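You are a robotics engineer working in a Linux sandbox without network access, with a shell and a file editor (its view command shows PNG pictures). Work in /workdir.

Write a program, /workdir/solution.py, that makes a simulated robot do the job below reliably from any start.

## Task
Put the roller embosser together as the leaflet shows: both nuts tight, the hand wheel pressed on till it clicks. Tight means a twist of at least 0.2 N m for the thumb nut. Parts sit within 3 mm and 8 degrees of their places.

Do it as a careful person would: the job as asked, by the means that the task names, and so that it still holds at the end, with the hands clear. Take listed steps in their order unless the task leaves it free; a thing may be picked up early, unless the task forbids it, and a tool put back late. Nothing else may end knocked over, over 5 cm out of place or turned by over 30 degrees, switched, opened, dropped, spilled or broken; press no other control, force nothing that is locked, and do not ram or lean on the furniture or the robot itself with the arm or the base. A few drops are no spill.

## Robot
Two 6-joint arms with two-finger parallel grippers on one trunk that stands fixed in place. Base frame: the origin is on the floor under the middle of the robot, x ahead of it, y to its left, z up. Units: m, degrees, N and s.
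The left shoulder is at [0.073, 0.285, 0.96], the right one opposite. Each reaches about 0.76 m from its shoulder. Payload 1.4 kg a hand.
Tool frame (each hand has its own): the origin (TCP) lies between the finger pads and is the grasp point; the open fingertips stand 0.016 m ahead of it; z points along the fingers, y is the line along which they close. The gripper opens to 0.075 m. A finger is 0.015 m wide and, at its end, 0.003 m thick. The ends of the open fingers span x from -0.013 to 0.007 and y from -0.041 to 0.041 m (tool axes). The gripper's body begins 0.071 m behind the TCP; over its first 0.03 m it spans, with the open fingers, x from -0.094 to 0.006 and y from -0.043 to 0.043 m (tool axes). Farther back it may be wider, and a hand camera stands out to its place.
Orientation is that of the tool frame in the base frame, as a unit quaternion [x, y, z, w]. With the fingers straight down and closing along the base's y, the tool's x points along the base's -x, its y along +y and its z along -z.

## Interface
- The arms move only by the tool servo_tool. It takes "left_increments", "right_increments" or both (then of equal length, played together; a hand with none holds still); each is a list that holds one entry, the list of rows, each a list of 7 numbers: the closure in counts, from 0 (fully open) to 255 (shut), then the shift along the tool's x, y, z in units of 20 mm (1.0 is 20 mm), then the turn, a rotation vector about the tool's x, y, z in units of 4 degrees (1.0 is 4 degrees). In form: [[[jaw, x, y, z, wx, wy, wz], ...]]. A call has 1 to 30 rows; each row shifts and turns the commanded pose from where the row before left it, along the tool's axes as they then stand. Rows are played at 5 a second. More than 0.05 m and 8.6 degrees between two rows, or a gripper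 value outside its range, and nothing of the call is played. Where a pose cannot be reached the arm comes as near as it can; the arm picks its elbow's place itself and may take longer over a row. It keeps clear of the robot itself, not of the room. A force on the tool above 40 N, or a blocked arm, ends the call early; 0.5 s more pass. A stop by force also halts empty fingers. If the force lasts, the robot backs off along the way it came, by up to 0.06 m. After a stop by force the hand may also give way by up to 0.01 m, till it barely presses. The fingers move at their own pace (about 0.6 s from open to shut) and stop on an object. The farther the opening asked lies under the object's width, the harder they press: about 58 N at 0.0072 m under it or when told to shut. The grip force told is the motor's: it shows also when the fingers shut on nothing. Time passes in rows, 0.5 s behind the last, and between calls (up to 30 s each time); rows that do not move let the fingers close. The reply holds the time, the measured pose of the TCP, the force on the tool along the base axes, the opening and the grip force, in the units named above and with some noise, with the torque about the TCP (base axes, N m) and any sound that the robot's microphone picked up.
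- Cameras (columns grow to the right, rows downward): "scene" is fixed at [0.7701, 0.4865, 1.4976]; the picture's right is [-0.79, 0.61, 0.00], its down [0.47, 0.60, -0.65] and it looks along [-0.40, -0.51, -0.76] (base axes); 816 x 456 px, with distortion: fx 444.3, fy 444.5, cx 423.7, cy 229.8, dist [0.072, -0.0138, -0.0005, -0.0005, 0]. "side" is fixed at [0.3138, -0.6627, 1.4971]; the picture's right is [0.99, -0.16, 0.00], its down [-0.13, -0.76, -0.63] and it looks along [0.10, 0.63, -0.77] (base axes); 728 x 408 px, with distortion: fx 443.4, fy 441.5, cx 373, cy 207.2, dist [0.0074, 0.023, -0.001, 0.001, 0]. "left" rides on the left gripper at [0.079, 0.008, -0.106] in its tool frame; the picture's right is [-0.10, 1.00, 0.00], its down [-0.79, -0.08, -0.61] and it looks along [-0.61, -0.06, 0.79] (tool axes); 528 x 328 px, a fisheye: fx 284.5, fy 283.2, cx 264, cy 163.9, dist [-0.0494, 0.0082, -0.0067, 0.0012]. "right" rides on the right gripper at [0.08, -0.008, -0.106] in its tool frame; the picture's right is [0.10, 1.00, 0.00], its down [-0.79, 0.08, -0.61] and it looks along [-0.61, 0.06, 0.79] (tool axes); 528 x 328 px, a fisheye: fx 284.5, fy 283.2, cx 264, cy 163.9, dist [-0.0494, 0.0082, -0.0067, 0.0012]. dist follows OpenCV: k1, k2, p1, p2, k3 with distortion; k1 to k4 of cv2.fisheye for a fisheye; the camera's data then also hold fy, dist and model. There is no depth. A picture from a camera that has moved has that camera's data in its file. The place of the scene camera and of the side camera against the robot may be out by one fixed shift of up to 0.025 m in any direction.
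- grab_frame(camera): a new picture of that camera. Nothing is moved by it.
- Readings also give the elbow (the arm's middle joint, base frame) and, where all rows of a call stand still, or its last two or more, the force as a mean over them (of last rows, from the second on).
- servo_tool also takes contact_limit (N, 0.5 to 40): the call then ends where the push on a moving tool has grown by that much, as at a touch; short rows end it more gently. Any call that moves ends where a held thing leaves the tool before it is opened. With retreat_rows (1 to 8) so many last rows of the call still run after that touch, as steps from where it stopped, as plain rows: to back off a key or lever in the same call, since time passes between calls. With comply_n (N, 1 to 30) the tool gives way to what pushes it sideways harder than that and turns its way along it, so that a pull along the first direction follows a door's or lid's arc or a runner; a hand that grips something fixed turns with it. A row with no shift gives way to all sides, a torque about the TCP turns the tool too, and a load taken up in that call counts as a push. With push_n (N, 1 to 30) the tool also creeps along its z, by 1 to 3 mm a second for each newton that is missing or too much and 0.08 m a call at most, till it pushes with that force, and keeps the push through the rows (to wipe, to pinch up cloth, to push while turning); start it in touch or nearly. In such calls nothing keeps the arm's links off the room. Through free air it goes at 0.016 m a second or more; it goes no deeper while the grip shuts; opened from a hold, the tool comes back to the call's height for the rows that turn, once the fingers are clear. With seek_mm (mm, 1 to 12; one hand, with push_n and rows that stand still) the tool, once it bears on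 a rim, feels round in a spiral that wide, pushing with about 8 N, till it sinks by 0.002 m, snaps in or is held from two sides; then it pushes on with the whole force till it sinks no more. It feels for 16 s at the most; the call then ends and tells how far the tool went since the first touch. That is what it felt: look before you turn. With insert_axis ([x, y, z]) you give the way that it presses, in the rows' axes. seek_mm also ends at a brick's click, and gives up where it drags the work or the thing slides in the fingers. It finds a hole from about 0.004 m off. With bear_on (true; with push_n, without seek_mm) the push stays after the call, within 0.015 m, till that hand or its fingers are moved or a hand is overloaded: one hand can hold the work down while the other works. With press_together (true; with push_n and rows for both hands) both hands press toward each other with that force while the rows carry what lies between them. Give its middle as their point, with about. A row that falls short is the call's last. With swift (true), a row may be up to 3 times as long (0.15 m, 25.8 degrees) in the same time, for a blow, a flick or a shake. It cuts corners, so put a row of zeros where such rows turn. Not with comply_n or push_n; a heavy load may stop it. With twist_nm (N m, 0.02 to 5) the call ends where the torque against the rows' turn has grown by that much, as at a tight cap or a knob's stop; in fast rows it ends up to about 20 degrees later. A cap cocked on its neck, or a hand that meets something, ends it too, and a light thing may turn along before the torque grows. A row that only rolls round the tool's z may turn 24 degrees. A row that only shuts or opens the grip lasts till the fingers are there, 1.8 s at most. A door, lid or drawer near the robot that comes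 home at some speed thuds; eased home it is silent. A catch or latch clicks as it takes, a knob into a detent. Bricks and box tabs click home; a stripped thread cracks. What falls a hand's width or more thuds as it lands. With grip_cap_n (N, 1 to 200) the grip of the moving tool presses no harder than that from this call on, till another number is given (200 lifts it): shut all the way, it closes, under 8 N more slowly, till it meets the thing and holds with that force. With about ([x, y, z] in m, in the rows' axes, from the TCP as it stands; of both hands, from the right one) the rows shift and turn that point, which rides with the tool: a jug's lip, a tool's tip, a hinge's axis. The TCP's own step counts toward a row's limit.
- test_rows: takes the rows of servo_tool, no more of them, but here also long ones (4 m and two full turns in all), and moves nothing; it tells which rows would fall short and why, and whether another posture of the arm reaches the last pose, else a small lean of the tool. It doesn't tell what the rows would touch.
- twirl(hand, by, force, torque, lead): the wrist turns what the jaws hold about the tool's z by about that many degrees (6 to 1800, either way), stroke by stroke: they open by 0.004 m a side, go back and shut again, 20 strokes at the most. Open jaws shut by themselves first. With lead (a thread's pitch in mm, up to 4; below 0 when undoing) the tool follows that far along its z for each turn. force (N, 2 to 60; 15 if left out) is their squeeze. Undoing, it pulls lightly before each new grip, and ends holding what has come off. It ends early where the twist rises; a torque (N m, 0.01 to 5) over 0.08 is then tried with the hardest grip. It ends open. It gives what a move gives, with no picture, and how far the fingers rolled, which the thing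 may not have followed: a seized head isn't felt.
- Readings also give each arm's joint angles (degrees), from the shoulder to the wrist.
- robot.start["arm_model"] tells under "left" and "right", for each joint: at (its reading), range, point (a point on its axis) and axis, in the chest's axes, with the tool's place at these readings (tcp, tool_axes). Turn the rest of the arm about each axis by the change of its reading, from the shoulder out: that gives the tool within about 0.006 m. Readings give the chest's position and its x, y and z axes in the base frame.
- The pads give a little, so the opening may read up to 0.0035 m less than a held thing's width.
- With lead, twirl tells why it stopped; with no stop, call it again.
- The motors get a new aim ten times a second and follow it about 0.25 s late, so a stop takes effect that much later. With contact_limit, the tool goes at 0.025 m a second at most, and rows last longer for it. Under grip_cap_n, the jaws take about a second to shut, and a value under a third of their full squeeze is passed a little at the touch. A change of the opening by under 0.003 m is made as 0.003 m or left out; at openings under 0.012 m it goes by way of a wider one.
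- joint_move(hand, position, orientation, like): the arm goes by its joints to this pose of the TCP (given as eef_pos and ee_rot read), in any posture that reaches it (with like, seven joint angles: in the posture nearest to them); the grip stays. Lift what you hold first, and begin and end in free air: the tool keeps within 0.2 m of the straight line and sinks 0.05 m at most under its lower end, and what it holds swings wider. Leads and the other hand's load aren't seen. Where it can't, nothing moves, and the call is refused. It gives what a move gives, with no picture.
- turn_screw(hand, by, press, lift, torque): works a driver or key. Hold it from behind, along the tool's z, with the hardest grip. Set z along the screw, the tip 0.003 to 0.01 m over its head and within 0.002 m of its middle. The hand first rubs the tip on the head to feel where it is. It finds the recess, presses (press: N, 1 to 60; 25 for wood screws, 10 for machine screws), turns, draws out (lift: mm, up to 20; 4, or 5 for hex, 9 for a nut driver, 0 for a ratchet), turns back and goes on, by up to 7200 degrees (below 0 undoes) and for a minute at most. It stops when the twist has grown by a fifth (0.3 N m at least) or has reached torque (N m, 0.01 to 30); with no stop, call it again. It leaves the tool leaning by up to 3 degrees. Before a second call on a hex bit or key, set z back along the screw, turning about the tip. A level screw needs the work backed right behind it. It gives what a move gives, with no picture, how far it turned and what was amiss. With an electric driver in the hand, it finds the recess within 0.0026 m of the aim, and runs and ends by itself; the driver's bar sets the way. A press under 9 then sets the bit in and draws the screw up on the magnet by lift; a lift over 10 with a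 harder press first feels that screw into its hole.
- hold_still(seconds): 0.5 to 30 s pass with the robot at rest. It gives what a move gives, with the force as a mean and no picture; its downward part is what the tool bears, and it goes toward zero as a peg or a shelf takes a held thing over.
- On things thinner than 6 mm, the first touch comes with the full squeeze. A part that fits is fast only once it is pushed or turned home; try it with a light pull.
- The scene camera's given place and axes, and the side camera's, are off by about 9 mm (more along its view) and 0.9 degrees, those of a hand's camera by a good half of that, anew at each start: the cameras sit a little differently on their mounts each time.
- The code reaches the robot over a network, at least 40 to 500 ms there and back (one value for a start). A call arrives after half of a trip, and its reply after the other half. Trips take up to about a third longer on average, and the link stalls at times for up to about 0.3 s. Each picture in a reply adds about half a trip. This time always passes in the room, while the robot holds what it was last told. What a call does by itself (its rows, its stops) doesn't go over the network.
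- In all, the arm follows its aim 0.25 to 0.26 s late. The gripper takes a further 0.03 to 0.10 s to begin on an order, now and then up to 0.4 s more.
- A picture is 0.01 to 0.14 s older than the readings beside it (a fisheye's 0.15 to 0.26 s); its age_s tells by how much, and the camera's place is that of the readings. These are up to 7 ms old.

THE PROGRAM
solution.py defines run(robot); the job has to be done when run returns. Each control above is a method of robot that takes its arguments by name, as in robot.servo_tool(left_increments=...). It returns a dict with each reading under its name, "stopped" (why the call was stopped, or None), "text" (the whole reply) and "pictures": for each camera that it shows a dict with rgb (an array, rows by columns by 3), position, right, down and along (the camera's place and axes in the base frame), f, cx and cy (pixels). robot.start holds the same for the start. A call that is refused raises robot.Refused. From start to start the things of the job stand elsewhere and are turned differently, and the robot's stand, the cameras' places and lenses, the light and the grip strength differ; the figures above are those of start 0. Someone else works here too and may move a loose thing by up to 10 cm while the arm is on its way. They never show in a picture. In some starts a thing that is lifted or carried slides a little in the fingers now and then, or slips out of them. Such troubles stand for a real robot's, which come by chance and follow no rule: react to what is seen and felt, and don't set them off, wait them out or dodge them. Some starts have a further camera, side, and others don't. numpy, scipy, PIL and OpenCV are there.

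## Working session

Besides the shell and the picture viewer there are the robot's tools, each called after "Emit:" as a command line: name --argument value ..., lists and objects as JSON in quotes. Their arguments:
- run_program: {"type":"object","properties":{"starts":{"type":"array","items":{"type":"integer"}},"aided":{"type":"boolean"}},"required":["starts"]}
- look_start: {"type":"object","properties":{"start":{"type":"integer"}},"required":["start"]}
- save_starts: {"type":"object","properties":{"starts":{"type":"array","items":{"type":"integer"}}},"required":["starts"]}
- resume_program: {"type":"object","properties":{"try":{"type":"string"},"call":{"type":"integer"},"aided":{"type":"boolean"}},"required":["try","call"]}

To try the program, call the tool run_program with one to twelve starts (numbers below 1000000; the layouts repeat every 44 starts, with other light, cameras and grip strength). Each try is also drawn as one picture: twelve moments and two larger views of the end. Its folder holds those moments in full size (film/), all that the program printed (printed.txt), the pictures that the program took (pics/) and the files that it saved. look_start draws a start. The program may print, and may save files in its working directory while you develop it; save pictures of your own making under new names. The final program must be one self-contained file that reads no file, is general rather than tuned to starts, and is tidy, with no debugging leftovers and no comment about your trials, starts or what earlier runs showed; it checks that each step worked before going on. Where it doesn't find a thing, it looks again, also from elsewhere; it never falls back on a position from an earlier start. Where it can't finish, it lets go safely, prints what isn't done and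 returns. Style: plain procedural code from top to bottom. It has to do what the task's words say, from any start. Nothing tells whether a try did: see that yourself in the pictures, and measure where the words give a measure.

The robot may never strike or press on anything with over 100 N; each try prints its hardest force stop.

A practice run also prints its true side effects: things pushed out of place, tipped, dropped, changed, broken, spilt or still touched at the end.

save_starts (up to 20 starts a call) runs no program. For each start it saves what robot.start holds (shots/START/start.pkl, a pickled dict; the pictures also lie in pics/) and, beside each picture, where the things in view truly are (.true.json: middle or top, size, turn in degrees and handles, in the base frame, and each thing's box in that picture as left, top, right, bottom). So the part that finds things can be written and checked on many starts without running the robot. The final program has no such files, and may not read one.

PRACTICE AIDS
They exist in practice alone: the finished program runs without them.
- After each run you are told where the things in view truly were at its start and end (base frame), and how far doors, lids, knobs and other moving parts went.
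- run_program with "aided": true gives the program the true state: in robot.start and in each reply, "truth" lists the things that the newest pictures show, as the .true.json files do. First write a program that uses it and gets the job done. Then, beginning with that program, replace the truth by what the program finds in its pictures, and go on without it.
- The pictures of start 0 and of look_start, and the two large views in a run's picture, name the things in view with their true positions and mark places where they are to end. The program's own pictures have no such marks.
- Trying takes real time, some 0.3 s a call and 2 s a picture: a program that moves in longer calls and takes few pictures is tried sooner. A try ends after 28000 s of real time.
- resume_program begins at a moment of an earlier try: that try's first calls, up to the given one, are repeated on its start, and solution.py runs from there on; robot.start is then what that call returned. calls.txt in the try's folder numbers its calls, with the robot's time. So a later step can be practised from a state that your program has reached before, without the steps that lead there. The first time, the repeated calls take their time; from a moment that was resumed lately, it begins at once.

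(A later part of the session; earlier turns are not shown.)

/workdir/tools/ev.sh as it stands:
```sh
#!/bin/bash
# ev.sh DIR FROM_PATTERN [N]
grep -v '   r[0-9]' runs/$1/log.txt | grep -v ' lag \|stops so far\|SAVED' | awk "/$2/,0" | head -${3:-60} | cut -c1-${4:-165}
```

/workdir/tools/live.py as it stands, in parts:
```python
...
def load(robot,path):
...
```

```bash
cd /workdir; tools/ev.sh 041_start722 'SEAT 11' 40 200; echo; grep -v '   r[0-9]' runs/041_start722/log.txt | grep -v ' lag \|stops so far\|SAVED' | awk '/\[595\]/,0' | grep -v 'fit \|CHECK\|look' | cut -c1-170 | head -70; ls runs/041_start722 | head -100 | tr '\n' ' '
```

```text
[379] ==== SEAT 11 thumb nut t=504
[379] PLAN nut t=504 cpu 0.4 right cost 21 moves 1 rise 0.0 open 40 w 26 skew 0
[382] hover True 0.80 [ 0.46  0.44  0.26 -0.    0.01  0.2 ] match 0.70 beyond [-0.72 -0.99 -0.72 -0.    0.21 -0.11]
[387] take True w 23.2 [ 0.15  0.   -1.1   0.    0.09  0.  ]
[388] STOPPED servo_tool stopped in row 12 (right hand): the held thing left the tool; the commanded pose is now the measured one
[390] FORGET nut [436.55 -79.81 844.16]
[390] SEARCH nut [ 0.44 -0.08  0.75] t=520
[394] FORGET wheel [435.62 -65.4  771.81]
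[394] SEARCHED nut 0 t=525 [(array([451., -94., 752.]), 0)] true [(array([451., -94., 754.]), 180), (array([ 451., -152.,  754.]), 0)]
[394] PLAN nut t=525 cpu 0.3 right cost 22 moves 1 rise 0.0 open 40 w 26 skew 0
[396] hover True 0.81 [ 0.72 -0.04  0.41 -0.    0.01 -0.11] match 0.84 beyond [-1.31 -1.56 -0.83 -0.05  0.2  -0.08]
[403] take True w 23.2 [-0.03  0.   -1.04  0.   -0.03  0.  ]
[405] look F0.72 [-0.62  0.79  0.36] P0.78/208 slip [ 2.41 -0.17  2.21 -0.04  0.12 -0.02] at [-3.56  0.38 21.81  0.38 -0.08 -0.37] true [(array([-2.6,  1.1, 19. ]), 0)]
[413]   enter 10.4 -> 8.9
[416] look F0.71 [-0.34  0.17  0.03] P0.78/208 slip [ 2.44 -0.19  2.27  0.2   0.3   0.07] at [-0.21 -0.12 10.71  0.47 -0.25 -0.18] true [(array([-0.1, -0.5,  9. ]), 0)]
[425]   enter 10.4 -> 11.4
[428] look F0.72 [ 1.54 -0.55 -0.23] P0.81/208 slip [ 2.53 -0.18  2.18  0.02  0.41  0.01] at [ 1.79  1.69 20.9   0.68 -0.07  0.37] true [(array([ 2.9,  2.3, 19. ]), 0)]
[434]   enter 11.4 -> 8.1
[436]   slide_down 6.4 -> 8.2
[436]   home True [-1.52  0.04  8.2 ]
[438] put_in True
[440] look F0.60 [-1.15  0.1   0.02]
[440] CHECK true [(array([0.4, 0.3, 6. ]), 0)]
[440]   fit True 0.58 c0.73 [-0.43  0.07  6.96 -0.09 -0.28  0.  ]
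[440]   fit False 0.12 c0.59 [-0.09  0.05 12.86 -0.04 -0.07 -0.  ]
[443] look F0.61 [ 0.41 -0.26  0.06]
[471] STOPPED servo_tool stopped in row 4 (left hand): the torque grew by the amount asked; the commanded pose is now the measured one
[480]   tighten True
[482] SCREWED True 6.0 t=680
[484] look F0.36 [ 0.06  0.39 -0.25]
[484] CHECK true [(array([0.4, 0.3, 0. ]), 0)]
[484]   fit True 0.51 c0.47 [-0.02  0.27  1.31 -0.23 -0.   -0.  ]
[484]   fit True 0.18 c0.76 [-0.11 -0.39  9.81  0.05 -0.03  0.  ]
[484] ==== SEAT 12 thumb nut t=682
[484] PLAN nut t=682 cpu 0.4 right cost 24 moves 1 rise 0.0 open 40 w 26 skew 0
[487] hover True 0.82 [ 0.42  0.6   0.58 -0.   -0.    0.48] match 0.81 beyond [-0.22 -2.72 -0.39 -0.22  0.08 -0.14]
[491] take True w 23.2 [-0.14  0.   -0.84  0.   -0.24  0.  ]
[493] look F0.67 [-1.65  1.46  0.13] P0.79/205 slip [-0.15 -0.1  -0.44  0.17 -0.05  0.06] at [ 0.9   0.02 25.94  0.12  0.01  0.62] true [(array([ 1.4,  0.5, 24. ]), 180)]
[499]   enter 10.4 -> 7.7
[499]   slide_down 6.4 -> 7.7

[603] take False w 40.0 False
[609] DOES NOT SIT
[609] PLAN nut t=836 cpu 0.8 left cost 19 moves 1 rise 0.0 open 40 w 26 skew 0
[618] take False w 40.0 False
[624] DOES NOT SIT
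[624] PLAN nut t=855 cpu 0.8 left cost 20 moves 1 rise 0.0 open 40 w 26 skew 0
[632] take True w 22.8 [ 0.54  0.   -2.56  0.   -0.05  0.  ]
[642]   enter 10.4 -> 3.7
[642]   slide_down 6.4 -> 3.7
[642]   home True [ 0.11 -0.45  3.67]
[644] put_in True
[650] DOES NOT SIT
[650] PLAN nut t=882 cpu 0.9 left cost 20 moves 1 rise 0.0 open 40 w 26 skew 0
[659] take False w 40.0 False
[665] DOES NOT SIT
[665] PLAN nut t=902 cpu 0.7 left cost 20 moves 1 rise 0.0 open 40 w 26 skew 0
[675] take False w 40.0 False
[681] DOES NOT SIT
[681] PLAN nut t=923 cpu 0.8 left cost 22 moves 1 rise 0.0 open 40 w 26 skew 0
[690] take False w 40.0 False
[696] DOES NOT SIT
[696] PLAN nut t=942 cpu 0.8 left cost 22 moves 1 rise 0.0 open 40 w 26 skew 0
[706] take False w 40.0 False
[712] DOES NOT SIT
[712] PLAN nut t=964 cpu 1.0 right cost 25 moves 1 rise 0.0 open 40 w 26 skew 0
[722] take True w 22.4 [ 1.1   0.   -2.01  0.    0.02  0.  ]
[729]   enter 10.4 -> 8.2
[730]   slide_down 6.4 -> 6.7
[730]   home True [-0.08 -0.42  6.75]
[732] put_in True
[738] DOES NOT SIT
[738] PLAN nut t=995 cpu 1.1 right cost 24 moves 1 rise 0.0 open 40 w 26 skew 0
[746] take True w 22.8 [ 1.2   0.   -4.    0.   -0.04  0.  ]
[753]   enter 10.4 -> 7.4
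[753]   slide_down 6.4 -> 7.4
[753]   home True [ 0.06 -0.1   7.41]
[755] put_in True
[804] SCREWED False 9.5 t=1172
[851] SCREWED False 19.0 t=1341
[897] SCREWED False 28.5 t=1510
[944] SCREWED False 38.0 t=1680
[990] SCREWED False 47.5 t=1848
[1036] SCREWED False 57.0 t=2021
[1039] END t=2026 cpu 94
027_look.jpg 027_look.view 038_frame.jpg 041_hover_half.jpg 041_hover_half.view 047_half.jpg 047_half.view 050_half.jpg 050_half.view 061_half.jpg 061_half.view 076_check_half.jpg 076_check_half.view 078_hover_half.jpg 078_hover_half.view 086_half.jpg 086_half.view 089_half.jpg 089_half.view 092_half.jpg 092_half.view 1038_check_nut.jpg 1038_check_nut.view 105_half.jpg 105_half.view 116_half.jpg 116_half.view 119_half.jpg 119_half.view 134_check_half.jpg 134_check_half.view 137_hover_rubber.jpg 137_hover_rubber.view 146_rubber.jpg 146_rubber.view 150_rubber.jpg 150_rubber.view 161_check_rubber.jpg 161_check_rubber.view 164_hover_double.jpg 164_hover_double.view 170_double.jpg 170_double.view 184_check_double.jpg 184_check_double.view 187_hover_double.jpg 187_hover_double.view 193_double.jpg 193_double.view 210_check_double.jpg 210_check_double.view 212_hover_flower.jpg 212_hover_flower.view 220_flower.jpg 220_flower.view 224_flower.jpg 224_flower.view 238_check_flower.jpg 238_check_flower.view 240_check_flower.jpg 240_check_flower.view 242_check_flower.jpg 242_check_flower.view 244_look.jpg 244_look.view 250_flower.jpg 250_flower.view 253_flower.jpg 253_flower.view 263_check_flower.jpg 263_check_flower.view 265_hover_half.jpg 265_hover_half.view 272_half.jpg 272_half.view 283_check_half.jpg 283_check_half.view 285_hover_half.jpg 285_hover_half.view 293_half.jpg 293_half.view 303_check_half.jpg 303_check_half.view 306_hover_pad.jpg 306_hover_pad.view 314_pad.jpg 314_pad.view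 324_check_pad.jpg 324_check_pad.view 326_hover_pad.jpg 326_hover_pad.view 334_pad.jpg 334_pad.view 344_pad.jpg 344_pad.view 357_check_pad.jpg 357_check_pad.view 360_hover_bridge.jpg 360_hover_bridge.view 367_bridge.jpg 
```

```bash
cd /workdir; cat tools/hooks.py; cat tools/vw.py; cat scratch/mont.py
```

```text
# wraps the program's functions with logging; exec'd in live's namespace
import time as _t, traceback as _tb
def wrap(name):
    def deco(f):
        inner=globals()[name]
        globals()[name]=lambda *a,**k: f(inner,*a,**k)
    return deco
def now(cell): return 't=%.0f'%cell['reply']['time_s']
def keep(cell,view,name):
    things=[{k:v for k,v in t.items() if k!='shape'} for t in cell['things']]
    arm=view['arm'];held=[i for i,t in enumerate(cell['things']) if t is arm['held']]
    a={k:v for k,v in arm.items() if k!='held'}
    pickle.dump(dict(view=raw(view),arm=a,held=held,things=things,mat=cell['mat']['pose'],truth=G['truth']),open(f"{G['calls']:03d}_{name}.view",'wb'))
def true_near(kind,place,r=25):
    try: return [(p-place[:3,3]*1000,a) for p,a,*b in true_in_frame(kind) if np.linalg.norm(p[:2]-place[:2,3]*1000)<r and abs(p[2]-place[2,3]*1000-35)<45]
    except Exception: return None
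@wrap('survey')
def _(f,cell):
    f(cell);log('SURVEY',now(cell),' '.join('%s%.0f'%(t['kind'][:3],100*t['support']) for t in cell['things']),'missing',[k for k in COUNTS if missing(cell,k)]);save(cell,'surveyed')
@wrap('search')
def _(f,cell,kind,near=None):
    log('SEARCH',kind,near,now(cell));save(cell,'search%d'%G['calls']) if 'frame' in cell else 0;f(cell,kind,near);log('SEARCHED',kind,missing(cell,kind),now(cell),[((t['pose'][:3,3]*1000).round(),round(angle_between(t['pose'][:3,2],Z))) for t in cell['things'][-1:]],'true',[x for x in truly(kind) if near is None or np.linalg.norm(x[0][:2]-near[:2]*1000)<150])
@wrap('bring_frame')
def _(f,cell):
    f(cell);log('FRAME AT',cell['frame']['pose'][:3,3]*1000,heading(cell['frame']['pose'][:3,0]),now(cell));save(cell,'placed')
@wrap('drag')
def _(f,cell,plan):
    log('DRAG',plan['arm']['hand'],len(plan['path']),plan['width'],gap(cell['frame']['pose'],plan['path'][-1])*U);G['loud']=1;f(cell,plan);G['loud']=0;log('dragged, short by',gap(cell['frame']['pose'],plan['path'][-1])*U)
@wrap('fit_frame')
def _(f,cell,view,doubt):
    b=cell['frame']['pose'];r=f(cell,view,doubt);log('fit_frame',r,gap(b,cell['frame']['pose'])*U);shot(cell,view,'frame');return r
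DROP={}
def fake_slip(cell,arm,readings):
    """practice only: lets the held part fall after G['drop_in'] rows"""
    rows=[s for a,b in zip([arm['aim']]+readings,readings) for s in line(a,b,.24,8.4)];n=G['drop_in']
    if n>=len(rows): G['drop_in']-=len(rows);return
    G['drop_in']=None;rows=(rows+rows[-1:])[:n+2];r=rows_through(arm,rows)
    for row in r[n:]: row[0]=float(255*(1-(arm['width']+.014)/.075))
    take_in(cell,cell['robot'].servo_tool(**{arm['hand']+'_increments':[r]}));arm['aim']=rows[-1]
    log('DROPPED',arm['held']['kind'],'at',arm['held']['pose'][:3,3]*1000);G['dropped']=arm['held']['kind'];arm['held']=None
    raise Slip()
def truly(kind): return [((np.array(t['centre'])*1000).round(),t['tilt']) for t in G['truth'] or [] if NAME.get(t['name'])==kind]
@wrap('play')
def _(f,cell,paths,**k):
    if G.get('drop_in') is not None and paths[0][0]['held']: fake_slip(cell,*paths[0])
    try: r=f(cell,paths,**k)
    except Slip: state(cell,paths[0][0],'SLIP');raise
    if G.get('loud') or not r: state(cell,paths[0][0],'      ')
    return r
@wrap('plan_move')
def _(f,cell,things,where):
    t=_t.process_time();p=f(cell,things,where)
    log('PLAN',things[0]['kind'],now(cell),'cpu %.1f'%(_t.process_time()-t),p and '%s cost %.0f moves %d rise %.1f open %.0f w %.0f skew %.0f'%(p['arm']['hand'],p['cost'],p['moves'],p['release']['rise']*1000,p['opening']*1000,p['width']*1000,apart(p['skew'],np.eye(4))[1]));return p
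@wrap('lay_aside')
def _(f,cell,thing,avoid): log('ASIDE',thing['kind']);f(cell,thing,avoid)
@wrap('refit')
def _(f,cell,view,thing):
    b=thing['pose'];r=f(cell,view,thing);log('hover',r,'%.2f'%thing['support'],gap(b,thing['pose'])*U,'match %.2f'%view['match'],'beyond',view['arm']['beyond']*U);shot(cell,view,'hover_'+thing['kind']);keep(cell,view,'hover_'+thing['kind']);return r
@wrap('take')
def _(f,cell,plan):
    if G.get('may_drop') and np.random.random()<DROP.get(plan['thing']['kind'],0): G['drop_in']=int(np.random.randint(1,11));G['may_drop']=0
    r=f(cell,plan);a=plan['arm'];log('take',r,'w %.1f'%(a['opening']*1000),r and gap(inverse(plan['grasp']),a['in hand'])*U);return r
@wrap('set_down')
def _(f,cell,*a): log('SET DOWN');f(cell,*a)
@wrap('travel')
def _(f,cell,arm,tool,rest=1):
    r=f(cell,arm,tool,rest);G['drop_in']=None
    if not r: log('TRAVEL FAILED',arm['hand'],gap(tool_now(arm),tool)*U)
    return r
@wrap('look_at_frame')
def _(f,cell,arm,*a):
    b=cell['frame']['pose'];v=f(cell,arm,*a);t=arm['held'];s='look F%.2f'%cell['frame']['support'];name=G.get('tag') or (t['kind'] if t else 'look')
    shot(cell,v,name);keep(cell,v,name);d=gap(b,cell['frame']['pose'])*U
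    if t and G.get('place') is not None:
        place=G['place'];log(s,d[[0,1,5]],'P%.2f/%.0f'%(t['support'],t['seen']),'slip',gap(arm['as taken'],arm['in hand'])*U,'at',gap(place,inverse(cell['frame']['pose'])@t['pose'])*U,'true',(true_near(t['kind'],place) or [])[-1:])
    else: log(s,d[[0,1,5]])
    return v
@wrap('put_in')
def _(f,cell,plan,seat_pose,*a):
    G['place']=seat_pose@plan['release']['symmetry'];r=f(cell,plan,seat_pose,*a);G['place']=None;log('put_in',r);return r
@wrap('steer')
def _(f,cell,arm,place,shifts,*a):
    r=f(cell,arm,place,shifts,*a);log('   r%d %5.1f'%(len(shifts),shifts[-1][2]*1000),gap(place,inverse(cell['frame']['pose'])@arm['held']['pose'])*U,cell['reply'][arm['hand']+'_wrist_force']);return r
for _n in ('enter','slide_down','slip_past_collar'):
    def _w(f,*a,_n=_n):
        r=f(*a);log(' ',_n,'%.1f -> %.1f'%(a[3]*1000,r*1000));return r
    wrap(_n)(_w)
@wrap('side_view')
def _(f,cell,arm,thing,*a):
    G['tag']='check_'+thing['kind'];v=f(cell,arm,thing,*a);G['tag']=None;log('CHECK true',true_near(thing['kind'],thing['seat']['pose']));return v
@wrap('fit_in_frame')
def _(f,cell,views,thing,poses):
    g=f(cell,views,thing,poses);log('  fit',g['there'],'%.2f c%.2f'%(g['support'],colour_share(views,g,[o for o in cell['things'] if o is not thing])),gap(thing['seat']['pose'],inverse(cell['frame']['pose'])@g['pose'])*U);return g
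@wrap('sits')
def _(f,*a):
    r=f(*a)
    if not r: log('DOES NOT SIT')
    return r
@wrap('bring_home')
def _(f,cell,arm,place,*a):
    r=f(cell,arm,place,*a);log('  home',r,offset_now(cell,arm,place)*1000);return r
@wrap('swing_onto_pin')
def _(f,cell,arm,place):
    f(cell,arm,place);log('  swung',gap(place,inverse(cell['frame']['pose'])@arm['held']['pose'])*U)
@wrap('tighten')
def _(f,*a):
    r=f(*a);log('  tighten',r);return r
@wrap('screw_down')
def _(f,cell,nut,*a):
    save(cell,'nut%d'%G['calls']);G['loud']=1;r=f(cell,nut,*a);G['loud']=0;log('SCREWED',r[1],'%.1f'%nut['turns'],now(cell));return r
@wrap('press_wheel')
def _(f,cell,n):
    save(cell,'wheel%d'%G['calls']);G['loud']=1;r=f(cell,n);G['loud']=0;log('PRESSED',r,now(cell));return r
@wrap('fit_part')
def _(f,cell,place):
    k=[i for i,s in enumerate(SEATS) if s is place or s['name']==place['name'] and np.allclose(s['pose'],place['pose'])][0]
    G['may_drop']=1;log('==== SEAT',k,place['name'],now(cell));f(cell,place);save(cell,'s%d'%k)
@wrap('run')
def _(f,robot):
    try: f(Proxy(robot))
    except Exception: t=[l for l in _tb.format_exc().split('\n') if 'SRC' in l or l[:1]!=' '];log('\n'.join(t));print('\n'.join(t[-4:]))
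    log('END t=%.0f cpu %.0f'%(G['last']['time_s'] if 'time_s' in G['last'] else -1,_t.process_time()))
@wrap('take_in')
def _(f,cell,reply):
    r=f(cell,reply)
    if G.get('moves') is None: G['moves']=open('moves.txt','w')
    for a in cell['arms']:
        if 'aim' in a and (apart(a['read'],a.get('_last',np.eye(4)))[0]>.0005 or abs(a['opening']-a.get('_w',0))>.001):
            print(f"[{G['calls']}]",a['hand'][0],(a['read'][:3,3]*1000).round(1),'tilt %.0f'%angle_between(a['read'][:3,2],-Z),'F',reply[a['hand']+'_wrist_force'],'w %.1f'%(1000*a['opening']),file=G['moves'],flush=True)
        a['_last'],a['_w']=a['read'],a['opening']
    return r
@wrap('forget')
def _(f,cell,thing): log('FORGET',thing['kind'],thing['pose'][:3,3]*1000);f(cell,thing)
@wrap('make_room')
def _(f,cell,thing): log('MAKE ROOM');save(cell,'room%d'%G['calls']);f(cell,thing)
from off import *
def load_view(path):
    d=pickle.load(open(path,'rb'));arm=d['arm'];things=d['things']
    for t in things: t['shape']=SHAPES[t['kind']]
    arm['held']=things[d['held'][0]] if d['held'] else None
    v=dict(d['view'],arm=arm,**edge_images(d['view']['rgb']))
    M=d['mat'];cell=dict(arms=[arm],things=things,mat=make_thing('mat',M),ground=make_thing('ground',M),rests=make_thing('rests',M),rim=make_thing('rim',M),mirages=[],leaflet=make_thing('leaflet',M@LEAFLET_ON_MAT),truth=d['truth'])
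    cell['frame']=[t for t in things if t['kind']=='frame'][0]
    return cell,v
def nearest(cell,v,kind):
    tool=v['camera']@inverse(v['arm']['mount']);p=apply(tool,(0,0,.05))
    return min((t for t in cell['things'] if t['kind']==kind and not t['seat']),key=lambda t:np.linalg.norm(t['pose'][:3,3]-p))
def true_of(cell,t):
    return min((u for u in cell['truth'] if NAME.get(u['name'])==t['kind']),key=lambda u:np.linalg.norm(t['pose'][:3,3]-u['centre']))
def cut(view,t,things=(),others=None,r=36,s=4):
    u=project(view['lens'],apply(inverse(view['camera']),t['pose'][:3,3][None]))[0]
    return cv2.getRectSubPix(drawn(view,things,others,s),(2*r*s,2*r*s),(float(u[0]*s),float(u[1]*s)))
def label(im,text):
    im=im.copy();cv2.putText(im,text,(2,12),0,.42,(255,255,0),1,cv2.LINE_AA);return im
def grid(ims,cols,name):
    ims=list(ims);ims+= [0*ims[0]]*(-len(ims)%cols)
    cv2.imwrite(name,np.vstack([np.hstack(ims[i:i+cols]) for i in range(0,len(ims),cols)])[:,:,::-1])
import sys,cv2,numpy as np
fs=sys.argv[2:];c=int(sys.argv[1])
ims=[cv2.imread(f) for f in fs];h,w=ims[0].shape[:2];s=1600/c/w
ims=[cv2.resize(i,(int(w*s),int(h*s)),interpolation=cv2.INTER_AREA) for i in ims]
while len(ims)%c: ims.append(ims[0]*0)
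cv2.imwrite('/workdir/scratch/v.png',np.vstack([np.hstack(ims[k:k+c]) for k in range(0,len(ims),c)]))
```

```bash
cd /workdir/runs/041_start722; ls *.jpg | awk -F_ '$1>=484 && $1<=520 || $1>=745' | tr '\n' ' '; python ../../scratch/mont.py 2 493_nut.jpg 503_check_nut.jpg 505_check_nut.jpg 507_check_nut.jpg 1038_check_nut.jpg 484_check_nut.jpg; grep -n 'r[0-9]' log.txt | awk -F'[][]' '$2>=493 && $2<=501' | cut -c1-160; grep -i 'nut' printed.txt | tail -5; ls
```

```text
1038_check_nut.jpg 484_check_nut.jpg 487_hover_nut.jpg 493_nut.jpg 503_check_nut.jpg 505_check_nut.jpg 507_check_nut.jpg 510_look.jpg 518_check_nut.jpg 520_check_nut.jpg 748_nut.jpg 757_check_nut.jpg 759_check_nut.jpg 762_look.jpg 806_check_nut.jpg 808_look.jpg 853_check_nut.jpg 855_look.jpg 899_check_nut.jpg 901_look.jpg 946_check_nut.jpg 948_look.jpg 992_check_nut.jpg 994_look.jpg 422:[496]    r1  -3.5 [-0.56 -0.06 15.7  -0.21  0.12 -0.13] [8.2, 7.2, 0.2]
423:[497]    r1  -3.5 [-0.67  0.59 11.16  0.03  0.13 -0.08] [3.0, 2.7, -0.8]
424:[498]    r1  -3.5 [-0.59 -0.23  9.49 -0.21  0.12 -0.13] [2.4, 3.2, 0.9]
425:[499]    r1  -3.5 [ 0.11 -0.07  7.68 -0.16  0.02 -0.12] [1.2, 0.6, 0.7]
Stopped: a thumb nut did not get tight
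Not done: thumb nut, feed plate, hand wheel
027_look.jpg
027_look.view
038_frame.jpg
041_hover_half.jpg
041_hover_half.view
047_half.jpg
047_half.view
050_half.jpg
050_half.view
061_half.jpg
061_half.view
076_check_half.jpg
076_check_half.view
078_hover_half.jpg
078_hover_half.view
086_half.jpg
086_half.view
089_half.jpg
089_half.view
092_half.jpg
092_half.view
1038_check_nut.jpg
1038_check_nut.view
105_half.jpg
105_half.view
116_half.jpg
116_half.view
119_half.jpg
119_half.view
134_check_half.jpg
134_check_half.view
137_hover_rubber.jpg
137_hover_rubber.view
146_rubber.jpg
146_rubber.view
150_rubber.jpg
150_rubber.view
161_check_rubber.jpg
161_check_rubber.view
164_hover_double.jpg
164_hover_double.view
170_double.jpg
170_double.view
184_check_double.jpg
184_check_double.view
187_hover_double.jpg
187_hover_double.view
193_double.jpg
193_double.view
210_check_double.jpg
210_check_double.view
212_hover_flower.jpg
212_hover_flower.view
220_flower.jpg
220_flower.view
224_flower.jpg
224_flower.view
238_check_flower.jpg
238_check_flower.view
240_check_flower.jpg
240_check_flower.view
242_check_flower.jpg
242_check_flower.view
244_look.jpg
244_look.view
250_flower.jpg
250_flower.view
253_flower.jpg
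253_flower.view
263_check_flower.jpg
263_check_flower.view
265_hover_half.jpg
265_hover_half.view
272_half.jpg
272_half.view
283_check_half.jpg
283_check_half.view
285_hover_half.jpg
285_hover_half.view
293_half.jpg
293_half.view
303_check_half.jpg
303_check_half.view
306_hover_pad.jpg
306_hover_pad.view
314_pad.jpg
314_pad.view
324_check_pad.jpg
324_check_pad.view
326_hover_pad.jpg
326_hover_pad.view
334_pad.jpg
334_pad.view
344_pad.jpg
344_pad.view
357_check_pad.jpg
357_check_pad.view
360_hover_bridge.jpg
360_hover_bridge.view
367_bridge.jpg
367_bridge.view
379_check_bridge.jpg
379_check_bridge.view
382_hover_nut.jpg
382_hover_nut.view
396_hover_nut.jpg
396_hover_nut.view
405_nut.jpg
405_nut.view
416_nut.jpg
416_nut.view
428_nut.jpg
428_nut.view
440_check_nut.jpg
440_check_nut.view
443_look.jpg
443_look.view
484_check_nut.jpg
484_check_nut.view
487_hover_nut.jpg
487_hover_nut.view
493_nut.jpg
493_nut.view
503_check_nut.jpg
503_check_nut.view
505_check_nut.jpg
505_check_nut.view
507_check_nut.jpg
507_check_nut.view
510_look.jpg
510_look.view
518_check_nut.jpg
518_check_nut.view
520_check_nut.jpg
520_check_nut.view
522_check_nut.jpg
522_check_nut.view
524_look.jpg
524_look.view
532_check_nut.jpg
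532_check_nut.view
534_check_nut.jpg
534_check_nut.view
536_check_nut.jpg
536_check_nut.view
538_look.jpg
538_look.view
546_check_nut.jpg
546_check_nut.view
548_check_nut.jpg
548_check_nut.view
550_check_nut.jpg
550_check_nut.view
552_look.jpg
552_look.view
560_check_nut.jpg
560_check_nut.view
562_check_nut.jpg
562_check_nut.view
564_check_nut.jpg
564_check_nut.view
566_look.jpg
566_look.view
575_check_nut.jpg
575_check_nut.view
577_check_nut.jpg
577_check_nut.view
579_check_nut.jpg
579_check_nut.view
581_look.jpg
581_look.view
589_check_nut.jpg
589_check_nut.view
591_check_nut.jpg
591_check_nut.view
593_check_nut.jpg
593_check_nut.view
595_look.jpg
595_look.view
605_check_nut.jpg
605_check_nut.view
607_check_nut.jpg
607_check_nut.view
609_check_nut.jpg
609_check_nut.view
611_look.jpg
611_look.view
620_check_nut.jpg
620_check_nut.view
622_check_nut.jpg
622_check_nut.view
624_check_nut.jpg
624_check_nut.view
626_look.jpg
626_look.view
634_nut.jpg
634_nut.view
637_nut.jpg
637_nut.view
646_check_nut.jpg
646_check_nut.view
648_check_nut.jpg
648_check_nut.view
650_check_nut.jpg
650_check_nut.view
652_look.jpg
652_look.view
661_check_nut.jpg
661_check_nut.view
663_check_nut.jpg
663_check_nut.view
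665_check_nut.jpg
665_check_nut.view
667_look.jpg
667_look.view
677_check_nut.jpg
677_check_nut.view
679_check_nut.jpg
679_check_nut.view
681_check_nut.jpg
681_check_nut.view
683_look.jpg
683_look.view
692_check_nut.jpg
692_check_nut.view
694_check_nut.jpg
694_check_nut.view
696_check_nut.jpg
696_check_nut.view
698_look.jpg
698_look.view
708_check_nut.jpg
708_check_nut.view
710_check_nut.jpg
710_check_nut.view
712_check_nut.jpg
712_check_nut.view
715_look.jpg
715_look.view
724_nut.jpg
724_nut.view
734_check_nut.jpg
734_check_nut.view
736_check_nut.jpg
736_check_nut.view
738_check_nut.jpg
738_check_nut.view
740_look.jpg
740_look.view
748_nut.jpg
748_nut.view
757_check_nut.jpg
757_check_nut.view
759_check_nut.jpg
759_check_nut.view
762_look.jpg
762_look.view
806_check_nut.jpg
806_check_nut.view
808_look.jpg
808_look.view
853_check_nut.jpg
853_check_nut.view
855_look.jpg
855_look.view
899_check_nut.jpg
899_check_nut.view
901_look.jpg
901_look.view
946_check_nut.jpg
946_check_nut.view
948_look.jpg
948_look.view
992_check_nut.jpg
992_check_nut.view
994_look.jpg
994_look.view
calls.txt
film
film.png
log.txt
moves.txt
nut440.pkl
nut759.pkl
nut806.pkl
nut853.pkl
nut899.pkl
nut946.pkl
nut992.pkl
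pics
placed.pkl
printed.txt
s0.pkl
s1.pkl
s10.pkl
s11.pkl
s2.pkl
s3.pkl
s4.pkl
s5.pkl
s6.pkl
s7.pkl
s8.pkl
s9.pkl
search390.pkl
solution.py
surveyed.pkl
```

View /workdir/scratch/v.png

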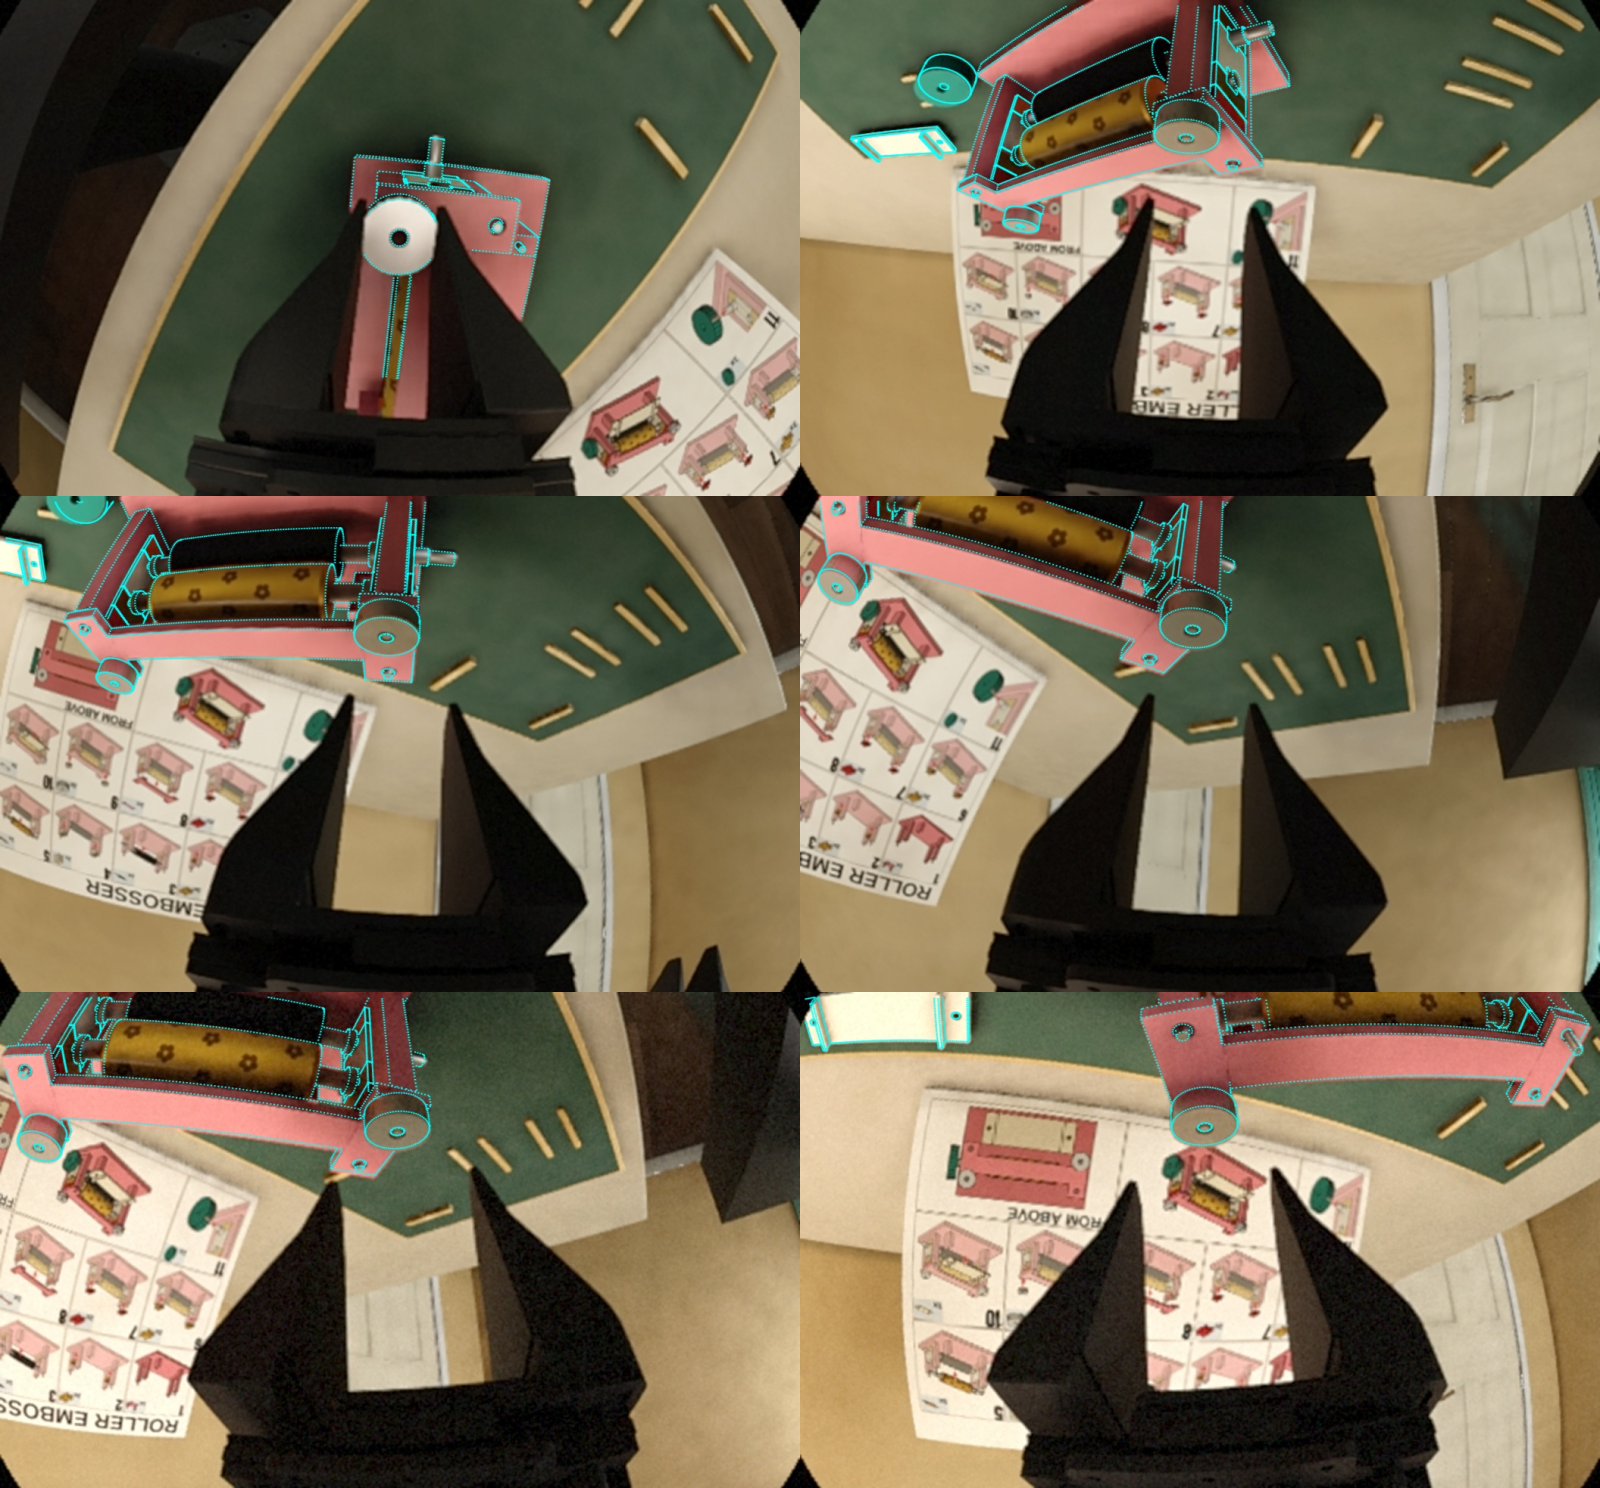

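```bash
cd /workdir; for f in runs/0[34]*_start*/log.txt; do awk -v f=$f '/==== SEAT/{s=$4} (s==11||s==12) && /CHECK true/{c=$0} (s==11||s==12) && /SCREWED/{if (c !~ /, 0\)/) print f, c, $0}' $f; done | cut -c1-200 | head -40; echo; grep -h "SEARCHED nut" runs/0[34]*_start*/log.txt | cut -c1-200; python - <<'E'
import json,glob
for f in sorted(glob.glob('/workdir/shots/*/pics/*scene*.true.json'))[:48]:
    d=json.load(open(f)); d=d if isinstance(d,list) else d.get('things',d)
    print([ (t.get('tilt')) for t in d if 'nut' in t['name']],end=' ')
print([t for t in d if 'nut' in t['name']])
E
```

```text
runs/041_start722/log.txt [759] CHECK true [(array([0.5, 1. , 0. ]), 180)] [804] SCREWED False 9.5 t=1172
runs/041_start722/log.txt [806] CHECK true [(array([0.5, 1. , 0. ]), 180)] [851] SCREWED False 19.0 t=1341
runs/041_start722/log.txt [853] CHECK true [(array([0.5, 1. , 0. ]), 180)] [897] SCREWED False 28.5 t=1510
runs/041_start722/log.txt [899] CHECK true [(array([0.5, 1. , 0. ]), 180)] [944] SCREWED False 38.0 t=1680
runs/041_start722/log.txt [946] CHECK true [(array([0.5, 1. , 0. ]), 180)] [990] SCREWED False 47.5 t=1848
runs/041_start722/log.txt [992] CHECK true [(array([0.5, 1. , 0. ]), 180)] [1036] SCREWED False 57.0 t=2021

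[646] SEARCHED nut 0 t=1195
[415] SEARCHED nut 0 t=616
[531] SEARCHED nut 1 t=789
[683] SEARCHED nut 1 t=1067
[403] SEARCHED nut 0 t=570
[583] SEARCHED nut 0 t=1000 [(array([ 490., -279.,  752.]), 0)] true [(array([ 490., -277.,  754.]), 0)]
[369] SEARCHED nut 0 t=488 [(array([ 462., -294.,  752.]), 0)] true [(array([ 518., -360.,  754.]), 0), (array([ 461., -295.,  754.]), 0)]
[412] SEARCHED nut 0 t=543 [(array([ 398., -306.,  744.]), 0)] true [(array([ 397., -304.,  745.]), 0)]
[425] SEARCHED nut 0 t=557 [(array([ 413., -288.,  746.]), 15)] true [(array([ 413., -286.,  745.]), 0)]
[462] SEARCHED nut 0 t=666 [(array([ 342., -352.,  743.]), 0)] true [(array([ 340., -353.,  745.]), 0), (array([452., -36., 855.]), 0)]
[358] SEARCHED nut 0 t=480 [(array([ 502., -299.,  756.]), 0)] true [(array([ 593., -184.,  754.]), 0), (array([ 503., -296.,  754.]), 0)]
[447] SEARCHED nut 0 t=651 [(array([ 588., -188.,  754.]), 0)] true [(array([ 589., -184.,  754.]), 0)]
[618] SEARCHED nut 0 t=1073 [(array([ 481., -362.,  742.]), 0)] true [(array([ 482., -362.,  745.]), 0)]
[624] SEARCHED nut 0 t=1080 [(array([ 481., -362.,  742.]), 0)] true [(array([ 482., -362.,  745.]), 0)]
[630] SEARCHED nut 0 t=1088 [(array([ 481., -362.,  742.]), 0)] true [(array([ 482., -362.,  745.]), 0)]
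[636] SEARCHED nut 0 t=1095 [(array([ 481., -362.,  742.]), 0)] true [(array([ 482., -362.,  745.]), 0)]
[642] SEARCHED nut 0 t=1102 [(array([ 480., -362.,  742.]), 0)] true [(array([ 482., -362.,  745.]), 0)]
[648] SEARCHED nut 0 t=1110 [(array([ 481., -362.,  742.]), 0)] true [(array([ 482., -362.,  745.]), 0)]
[654] SEARCHED nut 0 t=1118 [(array([ 481., -362.,  742.]), 0)] true [(array([ 482., -362.,  745.]), 0)]
[660] SEARCHED nut 0 t=1125 [(array([ 481., -362.,  742.]), 0)] true [(array([ 482., -362.,  745.]), 0)]
[666] SEARCHED nut 0 t=1132 [(array([ 481., -362.,  742.]), 0)] true [(array([ 482., -362.,  745.]), 0)]
[672] SEARCHED nut 0 t=1140 [(array([ 481., -362.,  742.]), 0)] true [(array([ 482., -362.,  745.]), 0)]
[678] SEARCHED nut 0 t=1147 [(array([ 481., -362.,  742.]), 0)] true [(array([ 482., -362.,  745.]), 0)]
[684] SEARCHED nut 0 t=1155 [(array([ 481., -362.,  742.]), 0)] true [(array([ 482., -362.,  745.]), 0)]
[690] SEARCHED nut 0 t=1162 [(array([ 481., -362.,  742.]), 0)] true [(array([ 482., -362.,  745.]), 0)]
[696] SEARCHED nut 0 t=1170 [(array([ 481., -362.,  742.]), 0)] true [(array([ 482., -362.,  745.]), 0)]
[702] SEARCHED nut 0 t=1177 [(array([ 481., -362.,  742.]), 0)] true [(array([ 482., -362.,  745.]), 0)]
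[708] SEARCHED nut 0 t=1184 [(array([ 481., -362.,  742.]), 0)] true [(array([ 482., -362.,  745.]), 0)]
[445] SEARCHED nut 0 t=690 [(array([ 583., -313.,  744.]), 0)] true [(array([449.,  22., 855.]), 0), (array([ 583., -314.,  745.]), 0)]
[353] SEARCHED nut 0 t=469 [(array([ 346., -216.,  753.]), 0)] true [(array([ 483., -241.,  754.]), 0), (array([ 346., -213.,  754.]), 0)]
[406] SEARCHED nut 0 t=638 [(array([ 619., -292.,  743.]), 0)] true [(array([ 618., -293.,  745.]), 0), (array([457., -10., 855.]), 0)]
[372] SEARCHED nut 0 t=676 [(array([ 470., -146.,  752.]), 0)] true [(array([ 470., -147.,  754.]), 0)]
[394] SEARCHED nut 0 t=525 [(array([451., -94., 752.]), 0)] true [(array([451., -94., 754.]), 180), (array([ 451., -152.,  754.]), 0)]
[0, 0] [0, 0] [0, 0] [0, 0] [0, 0] [0, 0] [0, 0] [0, 0] [0, 0] [0, 0] [0, 0] [0, 0] [0, 0] [0, 0] [0, 38] [0, 0] [46, 0] [0, 0] [0, 0] [0, 21] [0, 0] [29, 0] [0, 0] [0, 0] [0, 0] [0, 0] [0, 0] [0, 0] [0, 0] [0, 0] [36, 0] [0, 0] [0, 0] [0, 0] [0, 0] [0, 0] [0, 0] [0, 31] [0, 0] [0, 0] [0, 0] [0, 0] [0, 0] [0, 0] [0, 0] [0, 0] [0, 0] [0, 0] [{'name': 'thumb nut', 'centre': [0.518, -0.36, 0.754], 'size': [0.026, 0.026, 0.01], 'yaw': 104.0, 'tilt': 0, 'foot_top_z': [0.749, 0.759], 'box': [522, 340, 543, 359]}, {'name': 'thumb nut', 'centre': [0.513, -0.238, 0.754], 'size': [0.026, 0.026, 0.01], 'yaw': 73.0, 'tilt': 0, 'foot_top_z': [0.749, 0.759], 'box': [476, 284, 494, 301]}]
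```

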